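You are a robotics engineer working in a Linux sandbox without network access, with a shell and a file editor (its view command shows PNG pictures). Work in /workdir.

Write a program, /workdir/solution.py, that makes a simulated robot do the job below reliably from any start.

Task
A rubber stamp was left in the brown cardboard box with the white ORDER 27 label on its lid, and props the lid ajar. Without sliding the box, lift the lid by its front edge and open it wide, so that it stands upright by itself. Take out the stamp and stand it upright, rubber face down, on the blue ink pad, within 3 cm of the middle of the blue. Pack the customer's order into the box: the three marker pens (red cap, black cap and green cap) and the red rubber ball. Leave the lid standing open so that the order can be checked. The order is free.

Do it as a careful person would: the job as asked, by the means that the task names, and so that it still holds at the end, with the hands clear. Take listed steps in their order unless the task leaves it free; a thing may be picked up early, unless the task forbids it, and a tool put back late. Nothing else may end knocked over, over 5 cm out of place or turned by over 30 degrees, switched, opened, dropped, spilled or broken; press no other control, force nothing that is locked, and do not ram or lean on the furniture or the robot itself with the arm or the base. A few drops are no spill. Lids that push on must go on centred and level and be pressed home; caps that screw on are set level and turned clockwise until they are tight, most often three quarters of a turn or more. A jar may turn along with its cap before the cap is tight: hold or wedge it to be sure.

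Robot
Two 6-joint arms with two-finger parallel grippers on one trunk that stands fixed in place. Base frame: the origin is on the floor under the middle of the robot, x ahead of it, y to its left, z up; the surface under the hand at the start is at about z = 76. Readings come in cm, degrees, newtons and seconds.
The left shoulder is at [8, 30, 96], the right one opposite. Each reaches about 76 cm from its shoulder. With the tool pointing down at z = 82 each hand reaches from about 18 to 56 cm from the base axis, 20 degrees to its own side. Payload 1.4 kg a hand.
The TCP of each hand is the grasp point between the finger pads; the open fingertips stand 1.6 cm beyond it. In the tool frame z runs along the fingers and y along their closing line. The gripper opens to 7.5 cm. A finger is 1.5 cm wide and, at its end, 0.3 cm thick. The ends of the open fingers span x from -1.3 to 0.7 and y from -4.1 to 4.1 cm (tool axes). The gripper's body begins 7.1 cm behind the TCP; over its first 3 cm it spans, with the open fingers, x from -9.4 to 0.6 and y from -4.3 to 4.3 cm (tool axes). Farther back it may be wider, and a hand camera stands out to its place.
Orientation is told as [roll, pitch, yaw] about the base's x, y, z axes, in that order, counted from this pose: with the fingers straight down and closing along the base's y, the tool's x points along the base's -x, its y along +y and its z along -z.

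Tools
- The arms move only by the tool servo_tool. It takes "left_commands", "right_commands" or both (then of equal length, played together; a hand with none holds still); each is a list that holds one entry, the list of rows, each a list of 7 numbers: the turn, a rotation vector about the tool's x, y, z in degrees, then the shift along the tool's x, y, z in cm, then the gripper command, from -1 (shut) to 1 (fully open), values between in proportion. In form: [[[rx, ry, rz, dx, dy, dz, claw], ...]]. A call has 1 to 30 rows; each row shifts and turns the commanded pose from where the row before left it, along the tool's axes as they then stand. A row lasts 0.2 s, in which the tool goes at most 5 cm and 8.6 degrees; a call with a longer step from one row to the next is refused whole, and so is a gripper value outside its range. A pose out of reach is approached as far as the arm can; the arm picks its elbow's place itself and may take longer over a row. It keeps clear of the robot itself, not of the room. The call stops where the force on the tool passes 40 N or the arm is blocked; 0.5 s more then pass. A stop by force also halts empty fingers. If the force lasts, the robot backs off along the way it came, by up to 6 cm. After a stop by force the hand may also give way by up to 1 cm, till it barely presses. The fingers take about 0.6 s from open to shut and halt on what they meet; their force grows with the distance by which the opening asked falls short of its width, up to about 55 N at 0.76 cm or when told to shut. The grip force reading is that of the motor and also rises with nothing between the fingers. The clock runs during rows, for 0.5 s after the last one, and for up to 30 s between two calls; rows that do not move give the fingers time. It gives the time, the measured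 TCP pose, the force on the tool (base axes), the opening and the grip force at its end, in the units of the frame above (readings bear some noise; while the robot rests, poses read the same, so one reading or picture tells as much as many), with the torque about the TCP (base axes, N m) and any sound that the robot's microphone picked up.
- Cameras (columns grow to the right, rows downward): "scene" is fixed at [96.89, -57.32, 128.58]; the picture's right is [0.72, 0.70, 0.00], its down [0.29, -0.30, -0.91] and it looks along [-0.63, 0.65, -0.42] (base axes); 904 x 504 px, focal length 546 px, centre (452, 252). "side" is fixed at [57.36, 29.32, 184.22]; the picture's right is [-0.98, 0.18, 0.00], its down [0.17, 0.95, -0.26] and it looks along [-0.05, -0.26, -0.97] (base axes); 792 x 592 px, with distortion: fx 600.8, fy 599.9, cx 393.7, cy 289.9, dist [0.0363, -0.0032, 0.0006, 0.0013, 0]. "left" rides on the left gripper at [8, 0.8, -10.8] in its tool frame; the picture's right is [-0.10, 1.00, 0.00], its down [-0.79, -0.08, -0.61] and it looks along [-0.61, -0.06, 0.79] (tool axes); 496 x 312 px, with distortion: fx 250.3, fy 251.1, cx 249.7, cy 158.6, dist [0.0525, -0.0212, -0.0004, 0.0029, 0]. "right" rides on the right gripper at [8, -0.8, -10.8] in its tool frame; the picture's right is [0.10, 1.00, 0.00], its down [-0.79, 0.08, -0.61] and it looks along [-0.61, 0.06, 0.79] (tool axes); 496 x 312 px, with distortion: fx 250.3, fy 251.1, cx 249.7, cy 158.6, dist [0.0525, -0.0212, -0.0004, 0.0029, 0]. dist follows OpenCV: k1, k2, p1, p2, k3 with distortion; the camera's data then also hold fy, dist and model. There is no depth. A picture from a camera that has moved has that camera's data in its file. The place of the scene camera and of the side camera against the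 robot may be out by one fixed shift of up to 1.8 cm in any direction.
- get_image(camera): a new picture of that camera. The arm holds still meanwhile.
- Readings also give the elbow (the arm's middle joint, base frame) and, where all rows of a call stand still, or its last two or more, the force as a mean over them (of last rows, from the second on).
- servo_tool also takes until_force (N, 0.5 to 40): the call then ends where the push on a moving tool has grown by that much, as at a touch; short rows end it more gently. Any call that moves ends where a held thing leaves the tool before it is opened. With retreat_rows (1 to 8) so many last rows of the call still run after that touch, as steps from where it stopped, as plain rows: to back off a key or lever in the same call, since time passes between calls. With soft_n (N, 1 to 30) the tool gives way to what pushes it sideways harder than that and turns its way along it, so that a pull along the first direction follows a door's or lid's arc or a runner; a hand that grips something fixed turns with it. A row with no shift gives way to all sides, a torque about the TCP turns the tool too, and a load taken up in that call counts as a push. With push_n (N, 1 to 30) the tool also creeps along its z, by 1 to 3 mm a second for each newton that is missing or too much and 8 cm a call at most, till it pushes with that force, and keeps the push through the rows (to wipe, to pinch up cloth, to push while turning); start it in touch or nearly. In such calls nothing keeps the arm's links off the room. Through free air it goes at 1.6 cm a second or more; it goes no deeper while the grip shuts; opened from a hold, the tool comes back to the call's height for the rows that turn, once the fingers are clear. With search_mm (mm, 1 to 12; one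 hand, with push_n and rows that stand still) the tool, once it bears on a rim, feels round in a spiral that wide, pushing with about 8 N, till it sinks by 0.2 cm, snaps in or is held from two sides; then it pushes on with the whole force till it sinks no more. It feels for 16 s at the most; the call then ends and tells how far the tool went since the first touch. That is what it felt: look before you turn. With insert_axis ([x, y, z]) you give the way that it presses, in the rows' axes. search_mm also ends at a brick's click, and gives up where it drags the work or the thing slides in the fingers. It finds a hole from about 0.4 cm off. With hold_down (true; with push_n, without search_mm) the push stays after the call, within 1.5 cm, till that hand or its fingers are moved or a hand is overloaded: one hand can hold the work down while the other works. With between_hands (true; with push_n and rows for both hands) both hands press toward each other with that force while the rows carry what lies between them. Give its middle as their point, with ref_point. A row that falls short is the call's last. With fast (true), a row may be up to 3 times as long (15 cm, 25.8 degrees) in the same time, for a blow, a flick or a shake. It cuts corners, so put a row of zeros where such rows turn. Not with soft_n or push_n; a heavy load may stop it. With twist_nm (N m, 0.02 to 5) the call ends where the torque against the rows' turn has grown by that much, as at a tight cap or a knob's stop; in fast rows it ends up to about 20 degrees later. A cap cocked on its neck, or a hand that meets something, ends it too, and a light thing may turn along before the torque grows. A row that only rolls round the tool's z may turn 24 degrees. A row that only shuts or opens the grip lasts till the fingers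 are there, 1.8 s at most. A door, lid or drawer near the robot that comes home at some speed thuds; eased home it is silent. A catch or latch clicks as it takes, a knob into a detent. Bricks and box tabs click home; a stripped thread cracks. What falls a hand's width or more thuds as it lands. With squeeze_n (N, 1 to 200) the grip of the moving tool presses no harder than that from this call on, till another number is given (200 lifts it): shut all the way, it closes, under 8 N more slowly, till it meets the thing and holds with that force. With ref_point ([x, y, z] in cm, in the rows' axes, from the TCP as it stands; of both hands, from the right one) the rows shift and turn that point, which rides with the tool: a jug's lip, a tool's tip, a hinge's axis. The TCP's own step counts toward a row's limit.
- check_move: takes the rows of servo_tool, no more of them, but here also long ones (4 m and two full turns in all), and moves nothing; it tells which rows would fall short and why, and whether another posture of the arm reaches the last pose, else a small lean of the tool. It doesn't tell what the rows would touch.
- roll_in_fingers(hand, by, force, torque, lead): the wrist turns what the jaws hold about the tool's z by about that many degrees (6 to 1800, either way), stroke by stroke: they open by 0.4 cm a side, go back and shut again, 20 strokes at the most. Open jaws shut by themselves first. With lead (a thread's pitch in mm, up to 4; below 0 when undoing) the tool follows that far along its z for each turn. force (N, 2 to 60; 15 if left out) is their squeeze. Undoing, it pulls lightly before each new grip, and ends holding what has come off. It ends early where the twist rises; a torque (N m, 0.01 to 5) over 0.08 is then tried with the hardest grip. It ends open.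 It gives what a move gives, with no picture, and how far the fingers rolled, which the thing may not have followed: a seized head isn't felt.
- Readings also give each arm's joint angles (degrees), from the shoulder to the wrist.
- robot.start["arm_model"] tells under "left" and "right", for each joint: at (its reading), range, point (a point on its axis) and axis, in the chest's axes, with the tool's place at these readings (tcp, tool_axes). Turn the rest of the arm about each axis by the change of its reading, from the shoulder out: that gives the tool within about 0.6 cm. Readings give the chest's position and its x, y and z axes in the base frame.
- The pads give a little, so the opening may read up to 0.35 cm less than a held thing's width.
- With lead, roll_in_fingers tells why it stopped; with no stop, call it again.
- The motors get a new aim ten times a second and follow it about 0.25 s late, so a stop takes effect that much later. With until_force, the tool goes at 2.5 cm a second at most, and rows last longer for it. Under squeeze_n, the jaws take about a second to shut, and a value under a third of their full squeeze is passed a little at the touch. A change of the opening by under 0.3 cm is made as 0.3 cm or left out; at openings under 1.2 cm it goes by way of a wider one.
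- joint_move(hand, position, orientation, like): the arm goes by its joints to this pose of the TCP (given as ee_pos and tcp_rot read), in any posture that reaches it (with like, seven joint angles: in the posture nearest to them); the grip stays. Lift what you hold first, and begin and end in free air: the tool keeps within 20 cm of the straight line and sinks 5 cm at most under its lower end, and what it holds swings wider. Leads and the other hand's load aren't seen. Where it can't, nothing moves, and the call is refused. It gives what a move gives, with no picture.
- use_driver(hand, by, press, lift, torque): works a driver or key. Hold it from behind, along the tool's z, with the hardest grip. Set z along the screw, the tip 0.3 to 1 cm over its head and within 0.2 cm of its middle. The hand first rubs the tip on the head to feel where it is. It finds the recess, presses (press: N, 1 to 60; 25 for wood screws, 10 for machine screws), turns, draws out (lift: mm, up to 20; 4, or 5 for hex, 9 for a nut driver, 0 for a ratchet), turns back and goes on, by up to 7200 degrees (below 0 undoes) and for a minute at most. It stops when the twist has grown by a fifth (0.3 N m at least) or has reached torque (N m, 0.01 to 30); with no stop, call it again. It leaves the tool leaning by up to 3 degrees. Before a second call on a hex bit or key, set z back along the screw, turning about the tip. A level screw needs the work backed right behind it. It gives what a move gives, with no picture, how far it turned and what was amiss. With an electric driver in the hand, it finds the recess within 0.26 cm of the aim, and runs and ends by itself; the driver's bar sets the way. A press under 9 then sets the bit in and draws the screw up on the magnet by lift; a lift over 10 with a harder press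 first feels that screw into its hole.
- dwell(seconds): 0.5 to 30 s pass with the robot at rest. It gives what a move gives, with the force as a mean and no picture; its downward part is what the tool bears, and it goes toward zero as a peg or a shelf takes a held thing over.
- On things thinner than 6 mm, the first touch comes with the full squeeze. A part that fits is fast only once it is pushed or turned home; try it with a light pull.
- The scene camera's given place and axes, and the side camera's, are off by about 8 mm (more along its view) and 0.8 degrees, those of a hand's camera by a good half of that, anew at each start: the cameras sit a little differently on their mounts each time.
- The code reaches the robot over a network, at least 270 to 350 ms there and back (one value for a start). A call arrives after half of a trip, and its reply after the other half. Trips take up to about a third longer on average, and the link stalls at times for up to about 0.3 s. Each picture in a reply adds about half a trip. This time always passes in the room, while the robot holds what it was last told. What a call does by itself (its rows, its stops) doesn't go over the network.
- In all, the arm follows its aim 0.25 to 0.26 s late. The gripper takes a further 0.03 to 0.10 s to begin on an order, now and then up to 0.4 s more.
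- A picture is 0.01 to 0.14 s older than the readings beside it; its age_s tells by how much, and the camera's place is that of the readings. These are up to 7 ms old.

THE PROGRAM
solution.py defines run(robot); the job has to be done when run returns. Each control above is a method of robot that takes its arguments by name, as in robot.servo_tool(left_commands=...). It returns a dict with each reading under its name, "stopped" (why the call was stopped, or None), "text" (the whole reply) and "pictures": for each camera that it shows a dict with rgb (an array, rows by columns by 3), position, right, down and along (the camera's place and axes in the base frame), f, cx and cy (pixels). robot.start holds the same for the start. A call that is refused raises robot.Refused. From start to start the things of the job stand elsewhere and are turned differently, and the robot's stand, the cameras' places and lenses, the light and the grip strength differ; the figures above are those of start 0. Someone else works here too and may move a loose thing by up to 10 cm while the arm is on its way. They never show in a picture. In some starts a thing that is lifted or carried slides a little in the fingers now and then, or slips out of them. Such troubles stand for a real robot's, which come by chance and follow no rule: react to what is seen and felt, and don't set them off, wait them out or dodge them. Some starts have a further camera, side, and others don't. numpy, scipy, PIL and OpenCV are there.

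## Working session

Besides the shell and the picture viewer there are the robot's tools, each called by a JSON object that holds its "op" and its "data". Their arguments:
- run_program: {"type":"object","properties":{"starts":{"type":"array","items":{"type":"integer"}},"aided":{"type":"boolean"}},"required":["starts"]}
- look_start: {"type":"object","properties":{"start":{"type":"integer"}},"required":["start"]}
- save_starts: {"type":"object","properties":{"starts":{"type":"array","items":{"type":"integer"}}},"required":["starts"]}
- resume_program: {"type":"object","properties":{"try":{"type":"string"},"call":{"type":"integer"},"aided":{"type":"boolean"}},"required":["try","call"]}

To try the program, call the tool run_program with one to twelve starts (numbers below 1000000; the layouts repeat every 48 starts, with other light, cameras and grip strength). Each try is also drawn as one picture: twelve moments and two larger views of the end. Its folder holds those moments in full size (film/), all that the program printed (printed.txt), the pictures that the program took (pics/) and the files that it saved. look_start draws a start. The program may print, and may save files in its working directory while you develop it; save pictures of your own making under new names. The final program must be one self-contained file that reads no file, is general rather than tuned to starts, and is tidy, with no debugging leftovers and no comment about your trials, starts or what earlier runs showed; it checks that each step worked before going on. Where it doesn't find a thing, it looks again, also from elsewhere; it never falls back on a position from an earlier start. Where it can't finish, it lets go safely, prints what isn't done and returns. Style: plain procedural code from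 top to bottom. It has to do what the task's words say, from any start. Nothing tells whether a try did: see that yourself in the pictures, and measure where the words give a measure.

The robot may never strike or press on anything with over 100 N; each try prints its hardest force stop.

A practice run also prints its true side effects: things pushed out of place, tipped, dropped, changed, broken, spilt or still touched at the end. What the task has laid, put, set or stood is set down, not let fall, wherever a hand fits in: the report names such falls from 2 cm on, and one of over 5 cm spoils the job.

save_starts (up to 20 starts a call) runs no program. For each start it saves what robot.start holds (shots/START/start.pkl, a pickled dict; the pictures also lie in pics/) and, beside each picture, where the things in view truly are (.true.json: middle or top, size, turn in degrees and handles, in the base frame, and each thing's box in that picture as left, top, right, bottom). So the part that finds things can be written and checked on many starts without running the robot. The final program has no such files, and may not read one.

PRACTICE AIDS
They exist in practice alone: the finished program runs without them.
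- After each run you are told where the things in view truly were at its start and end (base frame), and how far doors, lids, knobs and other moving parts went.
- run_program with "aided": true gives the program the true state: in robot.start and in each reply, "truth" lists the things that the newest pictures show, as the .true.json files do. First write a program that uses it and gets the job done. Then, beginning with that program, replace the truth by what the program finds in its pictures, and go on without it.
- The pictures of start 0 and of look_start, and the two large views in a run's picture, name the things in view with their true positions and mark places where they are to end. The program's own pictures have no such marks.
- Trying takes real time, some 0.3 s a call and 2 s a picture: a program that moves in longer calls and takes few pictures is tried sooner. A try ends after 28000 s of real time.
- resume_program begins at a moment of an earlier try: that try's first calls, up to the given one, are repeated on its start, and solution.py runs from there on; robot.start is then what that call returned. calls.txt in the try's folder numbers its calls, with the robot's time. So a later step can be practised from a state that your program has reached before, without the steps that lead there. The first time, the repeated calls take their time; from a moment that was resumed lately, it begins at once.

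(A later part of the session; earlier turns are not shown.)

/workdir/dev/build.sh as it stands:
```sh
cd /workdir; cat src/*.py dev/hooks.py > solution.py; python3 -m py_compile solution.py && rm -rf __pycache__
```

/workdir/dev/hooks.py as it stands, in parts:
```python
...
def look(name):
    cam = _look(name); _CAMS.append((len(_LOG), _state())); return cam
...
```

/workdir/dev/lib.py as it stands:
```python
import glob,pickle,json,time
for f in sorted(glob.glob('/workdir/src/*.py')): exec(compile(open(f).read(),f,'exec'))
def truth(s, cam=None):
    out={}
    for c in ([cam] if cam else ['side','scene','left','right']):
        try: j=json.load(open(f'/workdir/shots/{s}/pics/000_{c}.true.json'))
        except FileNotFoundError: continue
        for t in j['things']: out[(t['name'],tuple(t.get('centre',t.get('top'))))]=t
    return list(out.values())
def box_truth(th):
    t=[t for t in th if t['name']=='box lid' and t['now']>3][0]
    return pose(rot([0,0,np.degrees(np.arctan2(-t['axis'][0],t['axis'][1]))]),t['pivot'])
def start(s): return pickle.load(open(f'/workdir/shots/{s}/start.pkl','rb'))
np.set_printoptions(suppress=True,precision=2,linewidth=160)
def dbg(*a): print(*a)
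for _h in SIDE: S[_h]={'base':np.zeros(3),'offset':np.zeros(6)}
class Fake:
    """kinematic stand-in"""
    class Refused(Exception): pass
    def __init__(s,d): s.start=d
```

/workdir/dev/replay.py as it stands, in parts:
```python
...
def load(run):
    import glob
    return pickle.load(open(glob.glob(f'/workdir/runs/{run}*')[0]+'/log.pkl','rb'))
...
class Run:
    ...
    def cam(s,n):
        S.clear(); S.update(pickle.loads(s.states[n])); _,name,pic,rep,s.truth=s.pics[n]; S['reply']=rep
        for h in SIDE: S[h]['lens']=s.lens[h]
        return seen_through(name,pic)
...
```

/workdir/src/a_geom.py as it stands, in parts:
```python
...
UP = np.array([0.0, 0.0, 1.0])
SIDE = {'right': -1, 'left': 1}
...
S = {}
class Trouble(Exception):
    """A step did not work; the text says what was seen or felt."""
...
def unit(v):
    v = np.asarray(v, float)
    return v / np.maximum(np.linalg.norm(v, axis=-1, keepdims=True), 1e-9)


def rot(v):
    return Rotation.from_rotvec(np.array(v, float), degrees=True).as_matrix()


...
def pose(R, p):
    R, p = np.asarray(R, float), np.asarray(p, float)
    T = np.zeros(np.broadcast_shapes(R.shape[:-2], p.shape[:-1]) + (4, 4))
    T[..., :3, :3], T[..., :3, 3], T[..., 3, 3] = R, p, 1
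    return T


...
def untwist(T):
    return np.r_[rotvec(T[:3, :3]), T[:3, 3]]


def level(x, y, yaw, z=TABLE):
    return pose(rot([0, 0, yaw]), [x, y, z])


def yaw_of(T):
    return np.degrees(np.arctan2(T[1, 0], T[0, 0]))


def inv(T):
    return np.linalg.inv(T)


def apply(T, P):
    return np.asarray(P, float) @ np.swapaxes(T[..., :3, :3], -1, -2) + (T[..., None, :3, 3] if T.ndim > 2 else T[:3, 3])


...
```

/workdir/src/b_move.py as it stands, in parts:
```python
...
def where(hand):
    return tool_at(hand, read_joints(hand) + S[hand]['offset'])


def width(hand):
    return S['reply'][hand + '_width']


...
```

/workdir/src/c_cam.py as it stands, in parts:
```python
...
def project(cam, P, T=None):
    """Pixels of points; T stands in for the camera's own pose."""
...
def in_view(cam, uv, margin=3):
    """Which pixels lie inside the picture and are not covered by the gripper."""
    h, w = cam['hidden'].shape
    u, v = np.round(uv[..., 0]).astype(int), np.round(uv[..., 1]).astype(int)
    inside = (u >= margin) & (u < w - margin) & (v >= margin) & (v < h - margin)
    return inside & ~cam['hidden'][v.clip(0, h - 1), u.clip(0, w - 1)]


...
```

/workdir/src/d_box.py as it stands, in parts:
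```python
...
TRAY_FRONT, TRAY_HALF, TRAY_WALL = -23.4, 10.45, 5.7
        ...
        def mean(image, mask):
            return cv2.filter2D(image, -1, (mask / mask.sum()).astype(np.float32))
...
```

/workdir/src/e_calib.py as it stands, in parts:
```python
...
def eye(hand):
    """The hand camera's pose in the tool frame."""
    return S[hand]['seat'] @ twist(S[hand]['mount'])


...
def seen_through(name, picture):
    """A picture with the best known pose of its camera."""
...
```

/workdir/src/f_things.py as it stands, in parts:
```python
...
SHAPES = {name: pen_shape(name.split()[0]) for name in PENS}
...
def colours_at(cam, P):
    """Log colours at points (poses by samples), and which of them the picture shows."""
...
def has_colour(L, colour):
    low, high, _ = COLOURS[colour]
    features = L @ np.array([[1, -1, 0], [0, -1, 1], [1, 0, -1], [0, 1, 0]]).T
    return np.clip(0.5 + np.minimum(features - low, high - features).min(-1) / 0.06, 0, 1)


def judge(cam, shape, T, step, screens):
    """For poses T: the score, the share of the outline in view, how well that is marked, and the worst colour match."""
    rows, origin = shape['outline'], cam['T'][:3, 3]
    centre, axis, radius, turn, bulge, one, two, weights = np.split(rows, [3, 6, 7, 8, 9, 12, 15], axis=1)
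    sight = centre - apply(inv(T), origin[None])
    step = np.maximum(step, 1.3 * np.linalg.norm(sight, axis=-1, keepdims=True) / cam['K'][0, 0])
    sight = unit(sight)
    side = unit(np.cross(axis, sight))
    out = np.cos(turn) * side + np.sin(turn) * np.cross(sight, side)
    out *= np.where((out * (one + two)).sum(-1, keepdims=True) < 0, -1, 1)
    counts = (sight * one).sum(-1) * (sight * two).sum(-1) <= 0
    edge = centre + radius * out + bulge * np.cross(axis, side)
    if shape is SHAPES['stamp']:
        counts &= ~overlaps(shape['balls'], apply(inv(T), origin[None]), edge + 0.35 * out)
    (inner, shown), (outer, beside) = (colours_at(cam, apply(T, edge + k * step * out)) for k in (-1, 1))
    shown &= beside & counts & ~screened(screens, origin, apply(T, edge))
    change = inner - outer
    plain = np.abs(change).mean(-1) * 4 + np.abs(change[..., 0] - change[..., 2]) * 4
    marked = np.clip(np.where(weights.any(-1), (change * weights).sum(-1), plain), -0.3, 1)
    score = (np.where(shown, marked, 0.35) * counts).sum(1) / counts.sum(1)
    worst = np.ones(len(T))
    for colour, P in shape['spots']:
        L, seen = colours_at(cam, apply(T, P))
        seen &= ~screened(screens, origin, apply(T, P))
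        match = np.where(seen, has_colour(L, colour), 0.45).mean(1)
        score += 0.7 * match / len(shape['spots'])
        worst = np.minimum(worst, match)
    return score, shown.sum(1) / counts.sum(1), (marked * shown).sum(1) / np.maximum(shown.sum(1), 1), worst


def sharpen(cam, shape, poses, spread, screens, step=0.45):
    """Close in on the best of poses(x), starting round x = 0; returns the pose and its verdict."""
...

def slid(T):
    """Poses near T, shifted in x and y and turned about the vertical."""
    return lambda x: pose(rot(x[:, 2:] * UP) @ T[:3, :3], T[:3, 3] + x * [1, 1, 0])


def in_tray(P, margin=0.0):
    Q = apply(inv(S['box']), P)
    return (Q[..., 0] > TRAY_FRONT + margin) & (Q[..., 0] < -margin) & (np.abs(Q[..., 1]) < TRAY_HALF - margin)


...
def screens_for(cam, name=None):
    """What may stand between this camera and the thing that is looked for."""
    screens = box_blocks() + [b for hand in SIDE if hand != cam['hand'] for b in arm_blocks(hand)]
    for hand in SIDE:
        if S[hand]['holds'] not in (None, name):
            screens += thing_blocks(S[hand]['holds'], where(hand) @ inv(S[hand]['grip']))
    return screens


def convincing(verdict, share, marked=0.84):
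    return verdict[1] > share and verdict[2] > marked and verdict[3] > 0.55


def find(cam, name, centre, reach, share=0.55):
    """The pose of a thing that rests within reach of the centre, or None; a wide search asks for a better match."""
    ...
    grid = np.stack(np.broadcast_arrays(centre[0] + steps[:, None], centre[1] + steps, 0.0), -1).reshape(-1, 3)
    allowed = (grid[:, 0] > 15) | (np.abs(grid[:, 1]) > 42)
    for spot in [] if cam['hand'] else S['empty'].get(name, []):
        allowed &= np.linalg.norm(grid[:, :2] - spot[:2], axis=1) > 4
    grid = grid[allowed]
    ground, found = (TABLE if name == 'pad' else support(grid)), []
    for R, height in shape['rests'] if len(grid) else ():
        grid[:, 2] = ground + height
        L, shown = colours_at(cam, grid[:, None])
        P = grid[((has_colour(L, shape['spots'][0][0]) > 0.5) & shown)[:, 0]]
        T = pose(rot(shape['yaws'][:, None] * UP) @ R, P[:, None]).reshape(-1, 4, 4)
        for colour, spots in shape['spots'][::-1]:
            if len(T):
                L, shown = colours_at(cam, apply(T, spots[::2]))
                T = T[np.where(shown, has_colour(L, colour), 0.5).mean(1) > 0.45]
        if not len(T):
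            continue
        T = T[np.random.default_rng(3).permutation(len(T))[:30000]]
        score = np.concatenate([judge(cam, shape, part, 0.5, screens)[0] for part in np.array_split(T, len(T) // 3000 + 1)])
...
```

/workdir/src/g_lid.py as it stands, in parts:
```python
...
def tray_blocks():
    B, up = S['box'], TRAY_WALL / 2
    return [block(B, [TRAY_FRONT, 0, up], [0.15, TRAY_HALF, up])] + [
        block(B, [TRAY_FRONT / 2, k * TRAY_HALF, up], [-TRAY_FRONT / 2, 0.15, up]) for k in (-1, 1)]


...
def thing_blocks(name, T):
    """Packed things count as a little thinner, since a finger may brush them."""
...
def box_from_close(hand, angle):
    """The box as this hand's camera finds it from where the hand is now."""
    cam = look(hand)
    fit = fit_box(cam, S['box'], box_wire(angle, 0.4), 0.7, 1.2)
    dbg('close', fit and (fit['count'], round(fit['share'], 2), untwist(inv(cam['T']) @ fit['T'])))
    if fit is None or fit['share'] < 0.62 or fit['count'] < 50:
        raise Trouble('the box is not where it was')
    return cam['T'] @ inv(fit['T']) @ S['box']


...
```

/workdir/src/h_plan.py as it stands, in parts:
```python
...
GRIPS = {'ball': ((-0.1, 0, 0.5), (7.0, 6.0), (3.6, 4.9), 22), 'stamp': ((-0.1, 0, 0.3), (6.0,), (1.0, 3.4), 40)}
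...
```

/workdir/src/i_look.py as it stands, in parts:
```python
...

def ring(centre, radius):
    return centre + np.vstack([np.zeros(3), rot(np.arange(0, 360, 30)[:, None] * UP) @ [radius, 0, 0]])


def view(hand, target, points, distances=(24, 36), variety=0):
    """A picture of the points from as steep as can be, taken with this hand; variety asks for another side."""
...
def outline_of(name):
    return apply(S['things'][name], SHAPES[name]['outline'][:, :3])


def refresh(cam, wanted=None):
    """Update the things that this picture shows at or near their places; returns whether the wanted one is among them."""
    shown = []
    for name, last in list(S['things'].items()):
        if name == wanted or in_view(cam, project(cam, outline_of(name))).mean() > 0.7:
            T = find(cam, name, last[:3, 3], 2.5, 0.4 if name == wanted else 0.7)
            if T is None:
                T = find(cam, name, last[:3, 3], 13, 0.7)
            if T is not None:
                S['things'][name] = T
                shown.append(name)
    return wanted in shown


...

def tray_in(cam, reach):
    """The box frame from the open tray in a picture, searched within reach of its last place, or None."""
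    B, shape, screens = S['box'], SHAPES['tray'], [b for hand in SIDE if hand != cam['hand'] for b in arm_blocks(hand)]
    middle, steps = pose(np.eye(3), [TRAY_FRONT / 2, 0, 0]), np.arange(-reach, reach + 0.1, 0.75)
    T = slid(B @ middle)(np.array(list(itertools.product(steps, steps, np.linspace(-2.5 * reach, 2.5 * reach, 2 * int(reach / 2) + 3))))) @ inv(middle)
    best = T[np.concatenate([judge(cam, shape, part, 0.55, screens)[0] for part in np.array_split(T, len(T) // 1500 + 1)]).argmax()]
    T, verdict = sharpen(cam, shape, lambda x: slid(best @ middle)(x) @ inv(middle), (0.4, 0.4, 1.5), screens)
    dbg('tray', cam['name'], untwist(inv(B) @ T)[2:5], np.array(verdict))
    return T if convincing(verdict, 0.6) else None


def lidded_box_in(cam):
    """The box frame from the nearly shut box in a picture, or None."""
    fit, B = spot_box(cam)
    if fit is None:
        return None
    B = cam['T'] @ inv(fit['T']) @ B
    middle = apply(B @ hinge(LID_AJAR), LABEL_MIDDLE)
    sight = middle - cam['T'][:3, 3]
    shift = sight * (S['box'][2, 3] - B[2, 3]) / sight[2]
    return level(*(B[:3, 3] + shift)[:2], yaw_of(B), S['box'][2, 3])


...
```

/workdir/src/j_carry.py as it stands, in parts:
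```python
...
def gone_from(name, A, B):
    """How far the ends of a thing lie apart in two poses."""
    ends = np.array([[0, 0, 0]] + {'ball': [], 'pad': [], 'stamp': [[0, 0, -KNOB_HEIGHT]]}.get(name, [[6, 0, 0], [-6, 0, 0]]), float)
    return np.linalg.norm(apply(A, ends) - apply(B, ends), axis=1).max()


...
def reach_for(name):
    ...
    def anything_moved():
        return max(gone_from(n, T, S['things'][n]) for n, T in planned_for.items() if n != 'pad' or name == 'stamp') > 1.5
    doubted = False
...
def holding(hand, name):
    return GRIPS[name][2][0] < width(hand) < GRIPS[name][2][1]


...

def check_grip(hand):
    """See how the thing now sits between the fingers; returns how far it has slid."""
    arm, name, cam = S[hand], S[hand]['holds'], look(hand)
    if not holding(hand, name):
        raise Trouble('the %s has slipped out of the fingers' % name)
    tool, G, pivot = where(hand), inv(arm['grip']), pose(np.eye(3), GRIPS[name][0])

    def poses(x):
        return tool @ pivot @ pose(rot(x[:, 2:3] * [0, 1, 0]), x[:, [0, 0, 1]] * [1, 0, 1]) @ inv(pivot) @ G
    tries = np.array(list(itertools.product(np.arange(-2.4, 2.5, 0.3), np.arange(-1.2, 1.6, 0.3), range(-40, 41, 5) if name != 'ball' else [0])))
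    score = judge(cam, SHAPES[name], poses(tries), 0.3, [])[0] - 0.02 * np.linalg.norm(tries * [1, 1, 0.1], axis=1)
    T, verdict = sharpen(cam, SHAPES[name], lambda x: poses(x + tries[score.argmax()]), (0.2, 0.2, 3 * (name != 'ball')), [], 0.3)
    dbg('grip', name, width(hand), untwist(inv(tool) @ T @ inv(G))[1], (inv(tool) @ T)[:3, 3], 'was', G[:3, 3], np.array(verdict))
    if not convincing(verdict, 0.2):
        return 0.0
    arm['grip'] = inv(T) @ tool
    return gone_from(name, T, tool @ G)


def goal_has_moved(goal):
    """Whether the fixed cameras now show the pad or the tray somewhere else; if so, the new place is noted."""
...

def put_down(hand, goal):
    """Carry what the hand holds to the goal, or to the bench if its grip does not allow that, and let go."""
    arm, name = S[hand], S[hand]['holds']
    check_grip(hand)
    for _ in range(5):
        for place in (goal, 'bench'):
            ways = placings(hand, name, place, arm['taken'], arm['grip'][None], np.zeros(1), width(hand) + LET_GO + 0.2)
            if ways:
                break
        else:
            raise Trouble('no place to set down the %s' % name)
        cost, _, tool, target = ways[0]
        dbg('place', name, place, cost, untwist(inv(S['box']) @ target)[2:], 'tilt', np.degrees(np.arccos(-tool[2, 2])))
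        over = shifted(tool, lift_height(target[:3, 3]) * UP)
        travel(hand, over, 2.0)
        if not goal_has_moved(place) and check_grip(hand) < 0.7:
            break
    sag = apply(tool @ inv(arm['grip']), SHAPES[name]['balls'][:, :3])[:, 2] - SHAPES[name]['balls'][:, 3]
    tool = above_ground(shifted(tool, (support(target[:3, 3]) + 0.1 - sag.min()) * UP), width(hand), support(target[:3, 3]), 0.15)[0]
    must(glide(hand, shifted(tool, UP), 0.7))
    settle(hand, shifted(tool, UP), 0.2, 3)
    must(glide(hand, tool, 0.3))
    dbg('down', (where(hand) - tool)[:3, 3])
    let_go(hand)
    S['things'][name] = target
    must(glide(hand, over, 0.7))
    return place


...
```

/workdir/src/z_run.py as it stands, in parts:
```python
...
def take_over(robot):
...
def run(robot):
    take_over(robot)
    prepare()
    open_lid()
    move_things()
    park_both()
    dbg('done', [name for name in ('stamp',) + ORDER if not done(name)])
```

View /workdir/dev/m.png

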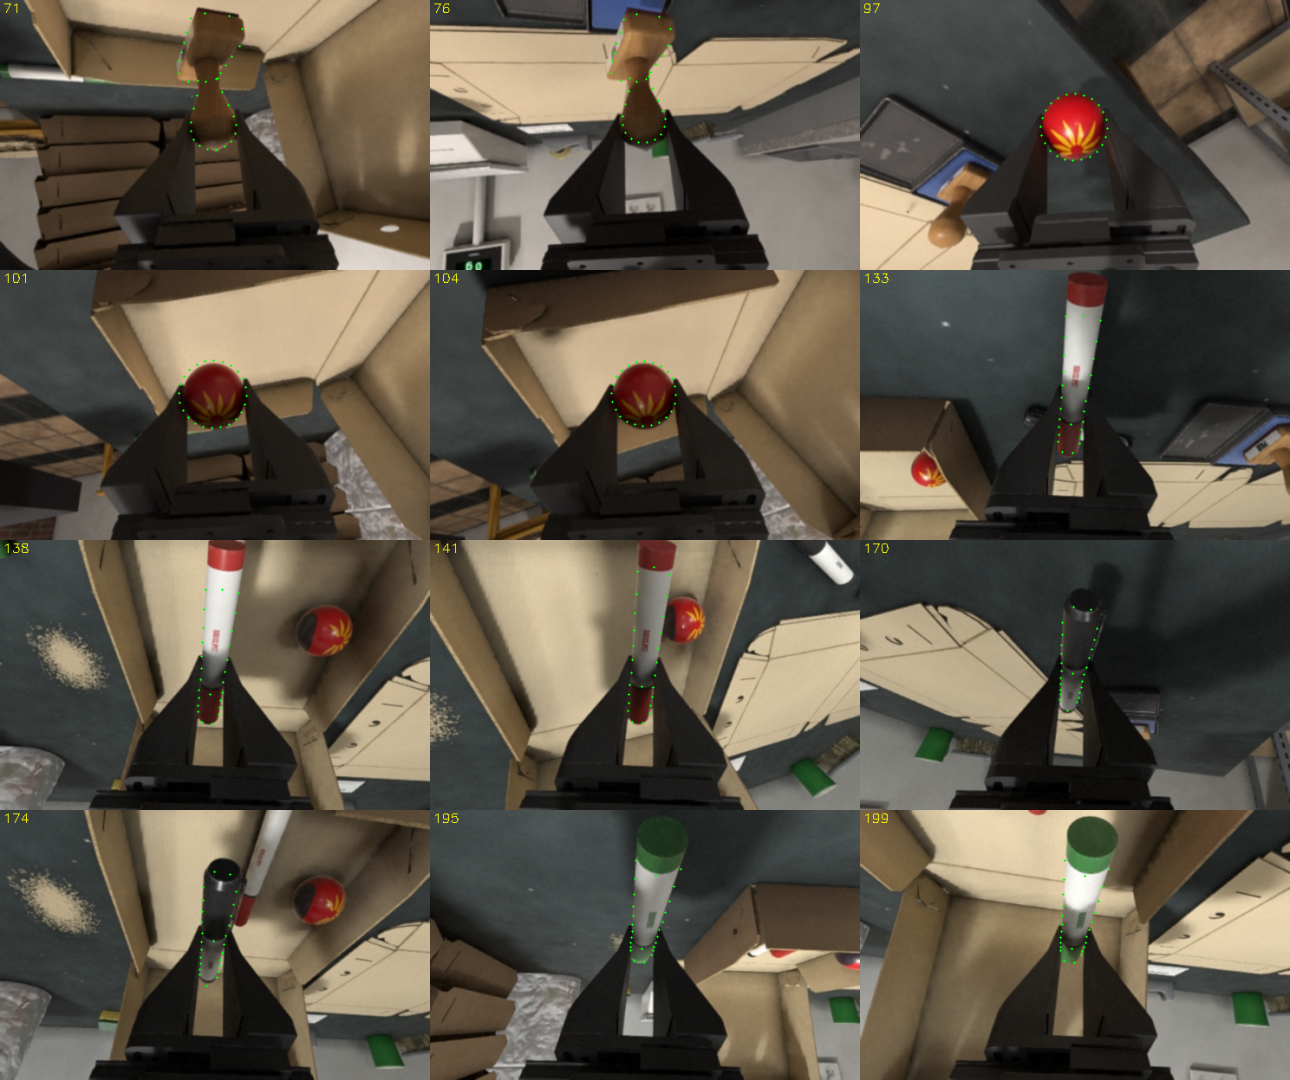

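```bash
cd /workdir; python3 - <<'E'
s=open('src/f_things.py').read()
s=s.replace("    marked = np.clip(np.where(weights.any(-1), (change * weights).sum(-1), plain), -0.3, 1)\n",
"    marked = np.minimum(np.where(weights.any(-1), np.maximum((change * weights).sum(-1), 0.7 * np.minimum(plain, 1)), plain), 1)\n")
s=s.replace('''    for hand in SIDE:
        if S[hand]['holds'] not in (None, name):''','''    screens += [b for tall in ('stamp', 'ball') if tall != name and tall in S['things'] for b in thing_blocks(tall, S['things'][tall])]
    for hand in SIDE:
        if S[hand]['holds'] not in (None, name):''')
s=s.replace('''        L, shown = colours_at(cam, grid[:, None])
        P = grid[((has_colour(L, shape['spots'][0][0]) > 0.5) & shown)[:, 0]]
''','''        L, shown = colours_at(cam, grid[:, None] + ring(np.zeros(3), {'pad': 2.5, 'ball': 1.2}.get(name, 0))[::3])
        P = grid[((has_colour(L, shape['spots'][0][0]) > 0.5) & shown).any(1) | (reach < 3)]
''')
s=s.replace('''def slid(T):''','''def ring(centre, radius):
    return centre + np.vstack([np.zeros(3), rot(np.arange(0, 360, 30)[:, None] * UP) @ [radius, 0, 0]])


def slid(T):''')
open('src/f_things.py','w').write(s)
s=open('src/i_look.py').read()
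s=s.replace('''def ring(centre, radius):
    return centre + np.vstack([np.zeros(3), rot(np.arange(0, 360, 30)[:, None] * UP) @ [radius, 0, 0]])


''','')
s=s.replace('''        if name == wanted or in_view(cam, project(cam, outline_of(name))).mean() > 0.7:
''','''        sight = cam['T'][:3, 3] - last[:3, 3]
        if name == wanted or (np.linalg.norm(sight) < 70 * unit(sight)[2] and in_view(cam, project(cam, outline_of(name))).mean() > 0.7):
''')
old=s[s.index("def tray_in"):s.index("def lidded_box_in")]
s=s.replace(old,'''def tray_in(cam, reach, share=0.6):
    """The box frame from the open tray in a picture, searched within reach of its last place, or None."""
    shape, screens = SHAPES['tray'], screens_for(cam)[len(tray_blocks()):]
    middle, steps = pose(np.eye(3), [TRAY_FRONT / 2, 0, 0]), np.arange(-reach, reach + 0.1, 0.75)
    turns = np.linspace(-2 * reach, 2 * reach, int(reach) + 1)
    T = slid(S['box'] @ middle)(np.array(list(itertools.product(steps, steps, turns)))) @ inv(middle)
    score = np.concatenate([judge(cam, shape, part, 0.55, screens)[0] for part in np.array_split(T, len(T) // 1500 + 1)])
    T, verdict = sharpen(cam, shape, lambda x: slid(T[score.argmax()] @ middle)(x) @ inv(middle), (0.4, 0.4, 1.5), screens)
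    dbg('tray', cam['name'], reach, untwist(inv(S['box']) @ T)[2:5], np.array(verdict))
    return T if convincing(verdict, share) else None


def follow_tray(cam):
    """Note a new place of the tray if the picture clearly shows one; returns whether it did."""
    B = tray_in(cam, 0, 0.3)
    if B is None:
        B = tray_in(cam, 12, 0.45)
    if B is None or np.linalg.norm(apply(B - S['box'], [TRAY_FRONT / 2, 0, 0])) < 1.2:
        return False
    S['box'] = B
    return True


''')
open('src/i_look.py','w').write(s)
s=open('src/j_carry.py').read()
s=s.replace('''        return max(gone_from(n, T, S['things'][n]) for n, T in planned_for.items() if n != 'pad' or name == 'stamp') > 1.5''',
'''        return any(gone_from(n, T, S['things'].get(n, T)) > 1.5 for n, T in planned_for.items()
                   if n == name or np.linalg.norm((S['things'].get(n, T) - plan['grasp'])[:3, 3]) < 14)''')
old=s[s.index("def check_grip"):s.index("def put_down")]
s=s.replace(old,'''def check_grip(hand, cam):
    """See how the thing now sits between the fingers; returns whether it has slid."""
    arm, name = S[hand], S[hand]['holds']
    if not holding(hand, name):
        raise Trouble('the %s has slipped out of the fingers' % name)
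    tool, pivot = where(hand), pose(np.eye(3), GRIPS[name][0])
    x = np.array(list(itertools.product(np.arange(-12, 13) / 5, np.arange(-6, 10) / 5, [0] if name == 'ball' else range(-42, 43, 3))))
    T = tool @ pivot @ pose(rot(x[:, 2:] * [0, 1, 0]), x[:, [0, 0, 1]] * [1, 0, 1]) @ inv(pivot) @ inv(arm['grip'])
    score, *verdict = judge(cam, SHAPES[name], T, 0.22, [])
    size = np.linalg.norm(x * [1, 1, 0.08], axis=1)
    best, verdict = np.argmax(score - 0.1 * size), np.transpose([score] + verdict)
    dbg('grip', name, width(hand), x[best], verdict[best], verdict[size.argmin()])
    if score[best] < score[size.argmin()] + 0.15 or not convincing(verdict[best], 0.3, 0.75):
        return False
    arm['grip'] = inv(T[best]) @ tool
    return True


def follow_pad(cam):
    """Note a new place of the pad if this picture or a fixed camera shows one; returns whether it did."""
    last = S['things']['pad']
    if find(cam, 'pad', last[:3, 3], 1, 0.25) is not None:
        return False
    for name in sorted(S['fixed'], reverse=True):
        T = find(look(name), 'pad', last[:3, 3], 13, 0.5)
        if T is not None:
            moved = gone_from('pad', T, last) > 1.5
            S['things']['pad'] = T if moved else last
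            return moved
    return False


''')
s=s.replace("    check_grip(hand)\n","    check_grip(hand, look(hand))\n")
s=s.replace('''        if not goal_has_moved(place) and check_grip(hand) < 0.7:
            break
''','''        cam = look(hand)
        if not (check_grip(hand, cam) or (place == 'tray' and follow_tray(cam)) or (place == 'pad' and follow_pad(cam))):
            break
''')
open('src/j_carry.py','w').write(s)
E
cat > dev/t14.py <<'E'
exec(open('/workdir/dev/replay.py').read())
import sys
R=Run(sys.argv[1])
for n in sorted(R.states):
    c=R.cam(n); h=c['hand']
    if h and S[h]['holds']:
        print(n,end=' '); check_grip(h,c)
        if in_tray(where(h)[:3,3]): S['box']=pickle.loads(R.states[59])['box']; follow_tray(c)
for n in (113,149,152,182): c=R.cam(n); find(c,'ball',S['things']['ball'][:3,3],2.5)
for n in (76,85,87): c=R.cam(n); find(c,'pad',S['things']['pad'][:3,3],2.5)
E
cat > dev/t9.py <<'E'
exec(open('/workdir/dev/replay.py').read())
import sys
FT=pickle.load(open('dev/fixedT.pkl','rb')); res={}
def dbg(*a): S['verdict']=a[3][2]
for s in range(int(sys.argv[1]),48,int(sys.argv[2])):
    st=start(s); take_over(Fake(st)); B=S['box']=box_truth(truth(s)); tr={}
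    for t in truth(s):
        if t['name']=='marker pen':
            y=apply(inv(B),t['centre'])[1]; tr[('green' if y<0 else 'red' if y<23 else 'black')+' pen']=level(*t['centre'][:2],t['yaw'],76.9)
        if t['name']=='rubber ball': tr['ball']=level(*t['centre'][:2],0,78.25)
        if t['name']=='ink pad' and 'top' in t: tr['pad']=level(*t['top'][:2],t['yaw'],77.45)
    for n in ('scene','side'):
        c=seen_through(n,st['pictures'][n]); c['T']=FT[s,n]
        for k in list(tr):
            t0=time.time(); T=find(c,k,apply(B,[-15,10,0]),60,.65); dt=time.time()-t0
            if T is None: res.setdefault((k,n,'miss'),[]).append([0]*7); continue
            e=np.linalg.norm((T-tr[k])[:2,3]); a=(yaw_of(T)-yaw_of(tr[k])+180)%360-180; a=0 if k=='ball' else (a+90)%180-90 if k=='pad' else a
            if e>1.5 or abs(a)>8: print(s,n,k,'WRONG',T[:2,3],tr[k][:2,3],round(a),np.array(S['verdict']))
            else: res.setdefault((k,n),[]).append([e,abs(a),*S['verdict'],dt])
for k,v in sorted(res.items()): print(k,len(v),*([np.mean(v,0),np.min(v,0)[2:6]] if len(k)==2 else []))
E
export OMP_NUM_THREADS=1 OPENBLAS_NUM_THREADS=1
(python3 dev/t14.py 012 > /tmp/a.txt 2>&1 & python3 dev/t9.py 0 2 > /tmp/b.txt 2>&1; wait); cat /tmp/a.txt /tmp/b.txt | sed 's/array//; s/  */ /g'
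```

```text
71 grip stamp 2.99 [ 0. 0.8 -3. ] [1.47 0.81 0.88 1. ] [1.37 0.71 0.8 1. ]
tray left 0 [ 0.48 0.28 -0.53] [1.01 0.34 0.98 0.63]
76 grip stamp 2.99 [0. 0. 0.] [1.52 0.77 0.96 1. ] [1.52 0.77 0.96 1. ]
97 grip ball 4.11 [0. 0. 0.] [1.4 0.54 1. 1. ] [1.4 0.54 1. 1. ]
101 grip ball 4.11 [-0.2 0. 0. ] [1.39 0.54 0.98 1. ] [1.31 0.58 0.79 1. ]
tray left 0 [-0.28 -0. -0.53] [1.19 0.45 0.96 0.82]
104 grip ball 4.11 [0. 0. 0.] [1.43 0.58 0.99 1. ] [1.43 0.58 0.99 1. ]
tray left 0 [-0.37 -0.03 -0.41] [1.25 0.54 0.96 0.82]
133 grip red pen 1.6 [ 0. -0.2 0. ] [1.29 0.46 0.86 1. ] [1.23 0.46 0.88 0.8 ]
138 grip red pen 1.56 [ 0.8 0. -3. ] [1.32 0.54 0.98 0.8 ] [1.18 0.46 0.78 0.8 ]
tray right 0 [0.69 0.42 0.27] [1.25 0.54 0.96 0.82]
141 grip red pen 1.56 [0. 0. 0.] [1.25 0.54 0.85 0.8 ] [1.25 0.54 0.85 0.8 ]
tray right 0 [ 0.19 0.16 -0.02] [1.3 0.53 1. 0.86]
170 grip black pen 1.56 [-0.2 0.2 -3. ] [1.16 0.43 0.95 0.57] [1.02 0.43 0.91 0.23]
174 grip black pen 1.56 [ 0. -0.2 3. ] [1.1 0.43 0.95 0.4 ] [0.95 0.43 0.77 0.4 ]
tray right 0 [ 1.04 -0.04 0.04] [1.28 0.55 0.96 0.85]
195 grip green pen 1.56 [ 0.2 -0.2 -3. ] [1.14 0.54 0.95 0.41] [1.04 0.5 0.94 0.22]
199 grip green pen 1.56 [ 0.2 0. -3. ] [1.15 0.54 0.91 0.43] [1.03 0.5 0.79 0.45]
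tray right 0 [-0.03 0.91 0.14] [1. 0.29 0.95 0.68]
tray right 12 [-2.76 1.95 -0.23] [1.04 0.31 0.94 0.72]
find ball right (([51.9, -2.9, 78.4]), -14, array([1.61, 1. , 0.91, 1. ]))
find ball right (([52. , -3. , 78.4]), -3, array([1.62, 1. , 0.92, 1. ]))
find ball left (([52.2, -5.5, 78.4]), -3, array([1.54, 1. , 0.84, 1. ]))
find ball right (([52.1, -3.3, 78.4]), -10, array([1.62, 1. , 0.92, 1. ]))
find pad left (([48.6, 36.4, 77.4]), 155, array([0.91, 0.21, 0.9 , 0.63]))
find pad left (([47.2, 36.4, 77.4]), 168, array([1.31, 0.86, 0.85, 0.76]))
find pad left (([46.6, 36.2, 77.4]), 176, array([1.23, 0.64, 0.89, 0.76]))
('ball', 'scene') 17 [0.42 0. 1.64 0.96 0.98 0.97 0.29] [1.42 0.75 0.91 0.71]
('ball', 'scene', 'miss') 7
('ball', 'side') 16 [0.3 0. 1.69 0.99 1. 1. 0.23] [1.65 0.92 0.99 0.93]
('ball', 'side', 'miss') 8
('black pen', 'scene') 21 [0.25 0.83 1.65 0.99 0.97 0.98 3.28] [1.45 0.86 0.75 0.89]
('black pen', 'scene', 'miss') 3
('black pen', 'side') 22 [0.2 1.47 1.68 1. 0.98 0.99 3.38] [1.59 1. 0.93 0.75]
('black pen', 'side', 'miss') 2
('green pen', 'scene') 6 [0.21 0.86 1.61 0.9 1. 0.94 1.22] [1.5 0.75 0.99 0.78]
('green pen', 'scene', 'miss') 18
('green pen', 'side') 12 [0.22 0.99 1.63 0.93 1. 0.95 1.09] [1.44 0.68 1. 0.78]
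('green pen', 'side', 'miss') 12
('pad', 'scene') 21 [0.45 0.7 1.61 0.98 0.94 0.98 0.88] [1.41 0.75 0.85 0.73]
('pad', 'scene', 'miss') 3
('pad', 'side') 10 [0.23 0.39 1.67 0.98 0.99 0.99 0.95] [1.51 0.79 0.91 0.94]
('pad', 'side', 'miss') 14
('red pen', 'scene') 18 [0.39 1.56 1.58 0.88 0.99 0.92 0.86] [1.39 0.68 0.93 0.67]
('red pen', 'scene', 'miss') 6
('red pen', 'side') 24 [0.21 0.52 1.7 1. 1. 1. 1.05] [1.7 1. 1. 1. ]
```

```bash
cd /workdir; python3 - <<'E'
s=open('src/i_look.py').read()
s=s.replace("B = tray_in(cam, 0, 0.3)","B = tray_in(cam, 0, 0.1)")
s=s.replace('''            if T is not None:
                S['things'][name] = T
                shown.append(name)''','''            if T is not None and (name != 'pad' or name == wanted or gone_from(name, T, last) > 1.5):
                S['things'][name] = T
                shown.append(name)''')
open('src/i_look.py','w').write(s)
E
cat > dev/sum.sh <<'E'
# sum.sh run... : short log
for r in "$@"; do for d in /workdir/runs/$r*; do echo "== $d"; grep -v ' find \| view \| tray \(left\|right\) 0\| miss 0\.[012]\| closed \| close \| down \| grip .*\[0\. 0\. 0\.\]' $d/out.txt | sed 's/  */ /g; s/[()]//g' | cut -c1-${W:-130} | head -${N:-70}; done; done
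E
sh dev/build.sh
```

```text
(no output)
```

{"op": "run_program", "data": {"starts": [0,8,14,28], "aided": true}}

```text
start 0: the program ran to its end; ended at 755 s after 316 calls; force stops 0; side effects: none; picture: runs/013_start0/film.png
truly, at the start (base frame, cm): box lid middle [60.3, -10.0, 82.3], turned to 7.7 degrees (shut 0.0, open 98.0); ink pad top [44.6, 39.3, 77.4], turned -106.0 degrees; marker pen middle [42.0, 12.0, 76.9], turned 0.0 degrees; marker pen middle [52.0, 14.0, 76.9], turned -115.0 degrees; marker pen middle [46.0, -30.0, 76.9], turned 0.0 degrees; rubber ball middle [43.8, 18.0, 78.2], turned -2.0 degrees; ink pad middle [48.1, 38.3, 76.8], turned -106.0 degrees; lid right flap middle [62.8, 25.9, 76.1], turned to 0.0 degrees (shut 73.0, open 0.0); lid right flap middle [63.3, 25.4, 76.3], turned to 0.0 degrees (shut 73.0, open 0.0); lid right back tab middle [63.1, 40.7, 76.1], turned to 0.0 degrees (shut 88.0, open 0.0); lid right back tab middle [63.4, 40.2, 76.3], turned to 0.0 degrees (shut 88.0, open 0.0); order box middle [59.9, -10.0, 78.9], turned 0.0 degrees; lid right corner tab middle [62.7, 12.3, 76.1], turned to 0.0 degrees (shut 85.0, open 0.0); lid right corner tab middle [63.3, 11.8, 76.3], turned to 0.0 degrees (shut 85.0, open 0.0); box lid middle [46.9, -64.4, 93.6], turned to -0.0 degrees (shut 0.0, open 98.0); box lid middle [47.0, -65.3, 87.2], turned to -0.0 degrees (shut 0.0, open 98.0)
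truly, at the end (base frame, cm): box lid middle [77.1, -10.0, 87.8], turned to 94.3 degrees (shut 0.0, open 98.0); rubber stamp middle [44.6, 39.6, 81.3], turned 67.0 degrees; ink pad top [44.6, 39.3, 77.4], turned -106.0 degrees; marker pen middle [60.8, -14.4, 77.1], turned 1.0 degrees; order box tray top [59.9, -10.0, 76.2], turned 0.0 degrees; marker pen middle [62.6, -7.2, 77.1], turned 3.0 degrees; marker pen middle [63.0, -11.1, 77.1], turned -1.0 degrees; rubber ball middle [42.9, 17.8, 78.2], turned -1.0 degrees; ink pad middle [48.1, 38.3, 76.8], turned -106.0 degrees; box lid middle [46.9, -64.4, 93.6], turned to -0.0 degrees (shut 0.0, open 98.0); box lid middle [47.1, -65.3, 100.1], turned to -0.0 degrees (shut 0.0, open 98.0); box lid middle [47.0, -65.3, 87.2], turned to -0.0 degrees (shut 0.0, open 98.0); box lid middle [46.6, -63.4, 112.9], turned to -0.0 degrees (shut 0.0, open 98.0); lid right flap middle [62.8, 25.9, 76.1], turned to 0.0 degrees (shut 73.0, open 0.0); box lid middle [46.8, -65.8, 106.5], turned to -0.0 degrees (shut 0.0, open 98.0); lid right flap middle [63.3, 25.4, 76.3], turned to 0.0 degrees (shut 73.0, open 0.0)
truly, parts that move: box lid turns from 0 (shut) to 98 (open) degrees: 7.7 at the start, 7.7 to 97.2 on the way, 96.1 at the end; lid right flap turns from 73 (shut) to 0 (open) degrees: 0 at the start, 0 to 0 on the way, 0 at the end; lid right flap turns from 73 (shut) to 0 (open) degrees: 0 at the start, 0 to 0 on the way, 0 at the end; lid right back tab turns from 88 (shut) to 0 (open) degrees: 0 at the start, 0 to 0 on the way, 0 at the end; lid right back tab turns from 88 (shut) to 0 (open) degrees: 0 at the start, 0 to 0 on the way, 0 at the end; lid right corner tab turns from 85 (shut) to 0 (open) degrees: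 0 at the start, 0 to 0 on the way, 0 at the end; lid right corner tab turns from 85 (shut) to 0 (open) degrees: 0 at the start, 0 to 0 on the way, 0 at the end; box lid turns from 0 (shut) to 98 (open) degrees: -0 at the start, -0 to -0 on the way, -0 at the end
Trying again: the ball cannot be got between the fingers
Trying again: the fingers have missed the ball
Trying again: the fingers have missed the ball
Trying again: the ball cannot be got between the fingers
Trying again: the fingers have missed the ball

start 8: the program ran to its end; ended at 504 s after 204 calls; force stops 0; side effects: none; picture: runs/013_start8/film.png
truly, at the start (base frame, cm): box lid middle [65.3, -5.0, 82.3], turned to 7.7 degrees (shut 0.0, open 98.0); ink pad top [44.9, 48.0, 77.4], turned -154.0 degrees; marker pen middle [47.0, 17.0, 76.9], turned 0.0 degrees; marker pen middle [57.0, 19.0, 76.9], turned -115.0 degrees; marker pen middle [51.0, -25.0, 76.9], turned 0.0 degrees; rubber ball middle [49.8, 31.3, 78.2], turned 162.0 degrees; ink pad middle [46.5, 44.8, 76.8], turned -154.0 degrees; lid right flap middle [67.8, 30.9, 76.1], turned to 0.0 degrees (shut 73.0, open 0.0); lid right flap middle [68.3, 30.4, 76.3], turned to 0.0 degrees (shut 73.0, open 0.0); box lid middle [51.9, -59.4, 93.6], turned to -0.0 degrees (shut 0.0, open 98.0); box lid middle [52.0, -60.3, 87.2], turned to -0.0 degrees (shut 0.0, open 98.0); box lid middle [52.2, -59.6, 80.8], turned to -0.0 degrees (shut 0.0, open 98.0); lid right corner tab middle [67.7, 17.3, 76.1], turned to 0.0 degrees (shut 85.0, open 0.0); lid right corner tab middle [68.3, 16.8, 76.3], turned to 0.0 degrees (shut 85.0, open 0.0); takeaway box middle [51.8, -59.6, 78.9], turned 176.0 degrees; box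 lid middle [52.1, -60.3, 100.1], turned to -0.0 degrees (shut 0.0, open 98.0)
truly, at the end (base frame, cm): box lid middle [79.9, -5.2, 88.5], turned to 86.3 degrees (shut 0.0, open 98.0); rubber stamp middle [44.9, 48.6, 81.4], turned -28.0 degrees; ink pad top [44.9, 48.0, 77.4], turned -154.0 degrees; marker pen middle [60.2, -2.8, 77.0], turned -2.0 degrees; order box tray top [64.4, -5.1, 76.2], turned 0.0 degrees; marker pen middle [59.6, -6.0, 77.1], turned 175.0 degrees; marker pen middle [63.1, -10.1, 77.1], turned 1.0 degrees; rubber ball middle [64.8, 1.2, 78.4], turned 114.0 degrees; ink pad middle [46.5, 44.8, 76.8], turned -154.0 degrees; box lid middle [51.9, -59.4, 93.6], turned to -0.0 degrees (shut 0.0, open 98.0); box lid middle [52.1, -60.3, 100.1], turned to -0.0 degrees (shut 0.0, open 98.0); takeaway box middle [51.6, -59.4, 91.8], turned 177.0 degrees; takeaway box middle [51.7, -60.3, 98.2], turned 176.0 degrees; box lid middle [52.0, -60.3, 87.2], turned to -0.0 degrees (shut 0.0, open 98.0); takeaway box middle [51.3, -58.4, 111.1], turned 176.0 degrees; box lid middle [51.8, -60.8, 106.5], turned to -0.0 degrees (shut 0.0, open 98.0)
truly, parts that move: box lid turns from 0 (shut) to 98 (open) degrees: 7.7 at the start, 7.7 to 91.1 on the way, 90.8 at the end; lid right flap turns from 73 (shut) to 0 (open) degrees: 0 at the start, 0 to 0 on the way, 0 at the end; lid right flap turns from 73 (shut) to 0 (open) degrees: 0 at the start, 0 to 0 on the way, 0 at the end; box lid turns from 0 (shut) to 98 (open) degrees: -0 at the start, -0 to -0 on the way, -0 at the end; box lid turns from 0 (shut) to 98 (open) degrees: -0 at the start, -0 to -0 on the way, -0 at the end; box lid turns from 0 (shut) to 98 (open) degrees: -0 at the start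, -0 to -0 on the way, -0 at the end; lid right corner tab turns from 85 (shut) to 0 (open) degrees: 0 at the start, 0 to 0 on the way, 0 at the end; lid right corner tab turns from 85 (shut) to 0 (open) degrees: 0 at the start, 0 to 0 on the way, 0 at the end

start 14: the program ran to its end; ended at 923 s after 341 calls; force stops 0; side effects: none; picture: runs/013_start14/film.png
truly, at the start (base frame, cm): box lid middle [65.3, -15.0, 82.3], turned to 7.7 degrees (shut 0.0, open 98.0); ink pad top [55.4, 25.5, 77.4], turned -13.0 degrees; marker pen middle [47.0, 7.0, 76.9], turned 0.0 degrees; marker pen middle [57.0, 9.0, 76.9], turned -115.0 degrees; marker pen middle [51.0, -35.0, 76.9], turned 0.0 degrees; rubber ball middle [40.7, 29.3, 78.2], turned 97.0 degrees; ink pad middle [56.2, 29.0, 76.8], turned -13.0 degrees; order box middle [64.9, -15.0, 78.9], turned 0.0 degrees; lid right back tab middle [68.1, 35.7, 76.1], turned to 0.0 degrees (shut 88.0, open 0.0); lid right back tab middle [68.4, 35.2, 76.3], turned to 0.0 degrees (shut 88.0, open 0.0); lid right flap middle [67.8, 20.9, 76.1], turned to 0.0 degrees (shut 73.0, open 0.0); lid right flap middle [68.3, 20.4, 76.3], turned to 0.0 degrees (shut 73.0, open 0.0); tray right flap middle [69.0, 51.0, 76.3], turned to -0.0 degrees (shut 90.0, open 0.0); tray right flap middle [68.8, 51.5, 76.1], turned to 0.0 degrees (shut 90.0, open 0.0); lid right corner tab middle [67.7, 7.3, 76.1], turned to 0.0 degrees (shut 85.0, open 0.0); lid right corner tab middle [68.3, 6.8, 76.3], turned to 0.0 degrees (shut 85.0, open 0.0)
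truly, at the end (base frame, cm): box lid middle [79.5, -15.2, 88.6], turned to 83.4 degrees (shut 0.0, open 98.0); rubber stamp middle [55.6, 25.9, 81.3], turned -10.0 degrees; ink pad top [55.4, 25.5, 77.4], turned -13.0 degrees; marker pen middle [67.7, -19.4, 77.1], turned 0.0 degrees; order box tray top [64.6, -14.7, 76.2], turned -2.0 degrees; marker pen middle [67.6, -12.3, 77.1], turned 180.0 degrees; marker pen middle [68.3, -15.7, 77.2], turned 0.0 degrees; rubber ball middle [69.5, -7.9, 78.4], turned 49.0 degrees; ink pad middle [56.2, 29.0, 76.8], turned -13.0 degrees; order box middle [64.6, -14.7, 78.9], turned -2.0 degrees; box lid middle [51.9, -69.4, 93.6], turned to -0.0 degrees (shut 0.0, open 98.0); lid right back tab middle [68.1, 35.7, 76.1], turned to 0.0 degrees (shut 88.0, open 0.0); lid right back tab middle [68.4, 35.2, 76.3], turned to 0.0 degrees (shut 88.0, open 0.0); box lid middle [52.1, -70.3, 100.1], turned to -0.0 degrees (shut 0.0, open 98.0); lid right flap middle [67.8, 20.9, 76.1], turned to 0.0 degrees (shut 73.0, open 0.0)
truly, parts that move: box lid turns from 0 (shut) to 98 (open) degrees: 7.7 at the start, 7.7 to 94.2 on the way, 83.4 at the end; lid right back tab turns from 88 (shut) to 0 (open) degrees: 0 at the start, 0 to 0 on the way, 0 at the end; lid right back tab turns from 88 (shut) to 0 (open) degrees: 0 at the start, 0 to 0 on the way, 0 at the end; lid right flap turns from 73 (shut) to 0 (open) degrees: 0 at the start, 0 to 0 on the way, 0 at the end; lid right flap turns from 73 (shut) to 0 (open) degrees: 0 at the start, 0 to 0 on the way, 0 at the end; tray right flap turns from 90 (shut) to 0 (open) degrees: -0 at the start, -0 to -0 on the way, -0 at the end; tray right flap turns from 90 (shut) to 0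 (open) degrees: 0 at the start, 0 to 0 on the way, 0 at the end; lid right corner tab turns from 85 (shut) to 0 (open) degrees: 0 at the start, 0 to 0 on the way, 0 at the end
Trying again: no way to bring the ball to the tray
Trying again: no way to bring the ball to the tray
Trying again: a move was stopped: fell short

start 28: the program ran to its end; ended at 447 s after 191 calls; force stops 0; side effects: marker pen was let fall 2 cm into its place; picture: runs/013_start28/film.png
truly, at the start (base frame, cm): box lid middle [42.6, -49.7, 82.3], turned to 7.7 degrees (shut 0.0, open 98.0); ink pad top [64.2, -7.8, 77.4], turned 17.0 degrees; marker pen middle [45.3, -21.2, 76.9], turned -45.0 degrees; marker pen middle [53.7, -26.9, 76.9], turned -160.0 degrees; marker pen middle [18.4, -53.7, 76.9], turned -45.0 degrees; rubber ball middle [44.6, -12.1, 78.2], turned 77.0 degrees; order box middle [42.4, -49.5, 78.9], turned -45.0 degrees; takeaway box middle [-5.6, -78.5, 91.8], turned 132.0 degrees; box lid middle [-5.3, -78.7, 93.6], turned to -0.0 degrees (shut 0.0, open 98.0); box lid middle [-5.9, -79.4, 87.2], turned to -0.0 degrees (shut 0.0, open 98.0); box lid middle [-5.2, -79.1, 80.8], turned to -0.0 degrees (shut 0.0, open 98.0); takeaway box middle [-6.1, -79.2, 85.3], turned 133.0 degrees; takeaway box middle [-5.5, -78.8, 78.9], turned 131.0 degrees; box lid middle [-5.9, -79.5, 100.1], turned to -0.0 degrees (shut 0.0, open 98.0); takeaway box middle [-6.6, -79.4, 104.6], turned 132.0 degrees; takeaway box middle [-5.1, -77.5, 111.1], turned 131.0 degrees
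truly, at the end (base frame, cm): box lid middle [54.7, -61.8, 87.7], turned to 95.4 degrees (shut 0.0, open 98.0); rubber stamp middle [63.7, -7.7, 81.3], turned -161.0 degrees; ink pad top [64.2, -7.8, 77.4], turned 17.0 degrees; marker pen middle [37.0, -50.4, 77.1], turned -44.0 degrees; order box tray top [42.4, -49.4, 76.2], turned -45.0 degrees; marker pen middle [43.0, -46.0, 77.1], turned 136.0 degrees; marker pen middle [40.3, -49.2, 77.1], turned -46.0 degrees; rubber ball middle [48.3, -46.0, 78.4], turned -98.0 degrees; order box middle [42.4, -49.4, 78.9], turned -45.0 degrees; lid right corner tab middle [60.2, -36.4, 76.3], turned to 0.0 degrees (shut 85.0, open 0.0); lid right corner tab middle [60.1, -35.6, 76.1], turned to 0.0 degrees (shut 85.0, open 0.0); lid right flap middle [69.8, -26.8, 76.3], turned to 0.0 degrees (shut 73.0, open 0.0); lid right flap middle [69.8, -26.1, 76.1], turned to 0.0 degrees (shut 73.0, open 0.0)
truly, parts that move: box lid turns from 0 (shut) to 98 (open) degrees: 7.7 at the start, 7.7 to 96.5 on the way, 96.5 at the end; box lid turns from 0 (shut) to 98 (open) degrees: -0 at the start, -0 to -0 on the way, -0 at the end; box lid turns from 0 (shut) to 98 (open) degrees: -0 at the start, -0 to -0 on the way, -0 at the end; box lid turns from 0 (shut) to 98 (open) degrees: -0 at the start, -0 to -0 on the way, -0 at the end; box lid turns from 0 (shut) to 98 (open) degrees: -0 at the start, -0 to -0 on the way, -0 at the end; box lid turns from 0 (shut) to 98 (open) degrees: 7.7 at the start, 7.7 to 97.1 on the way, 95.4 at the end; lid right corner tab turns from 85 (shut) to 0 (open) degrees: 0 at the start, 0 to 0 on the way, 0 at the end; lid right corner tab turns from 85 (shut) to 0 (open) degrees: 0 at the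 start, 0 to 0 on the way, 0 at the end
Trying again: a move was stopped: fell short
```

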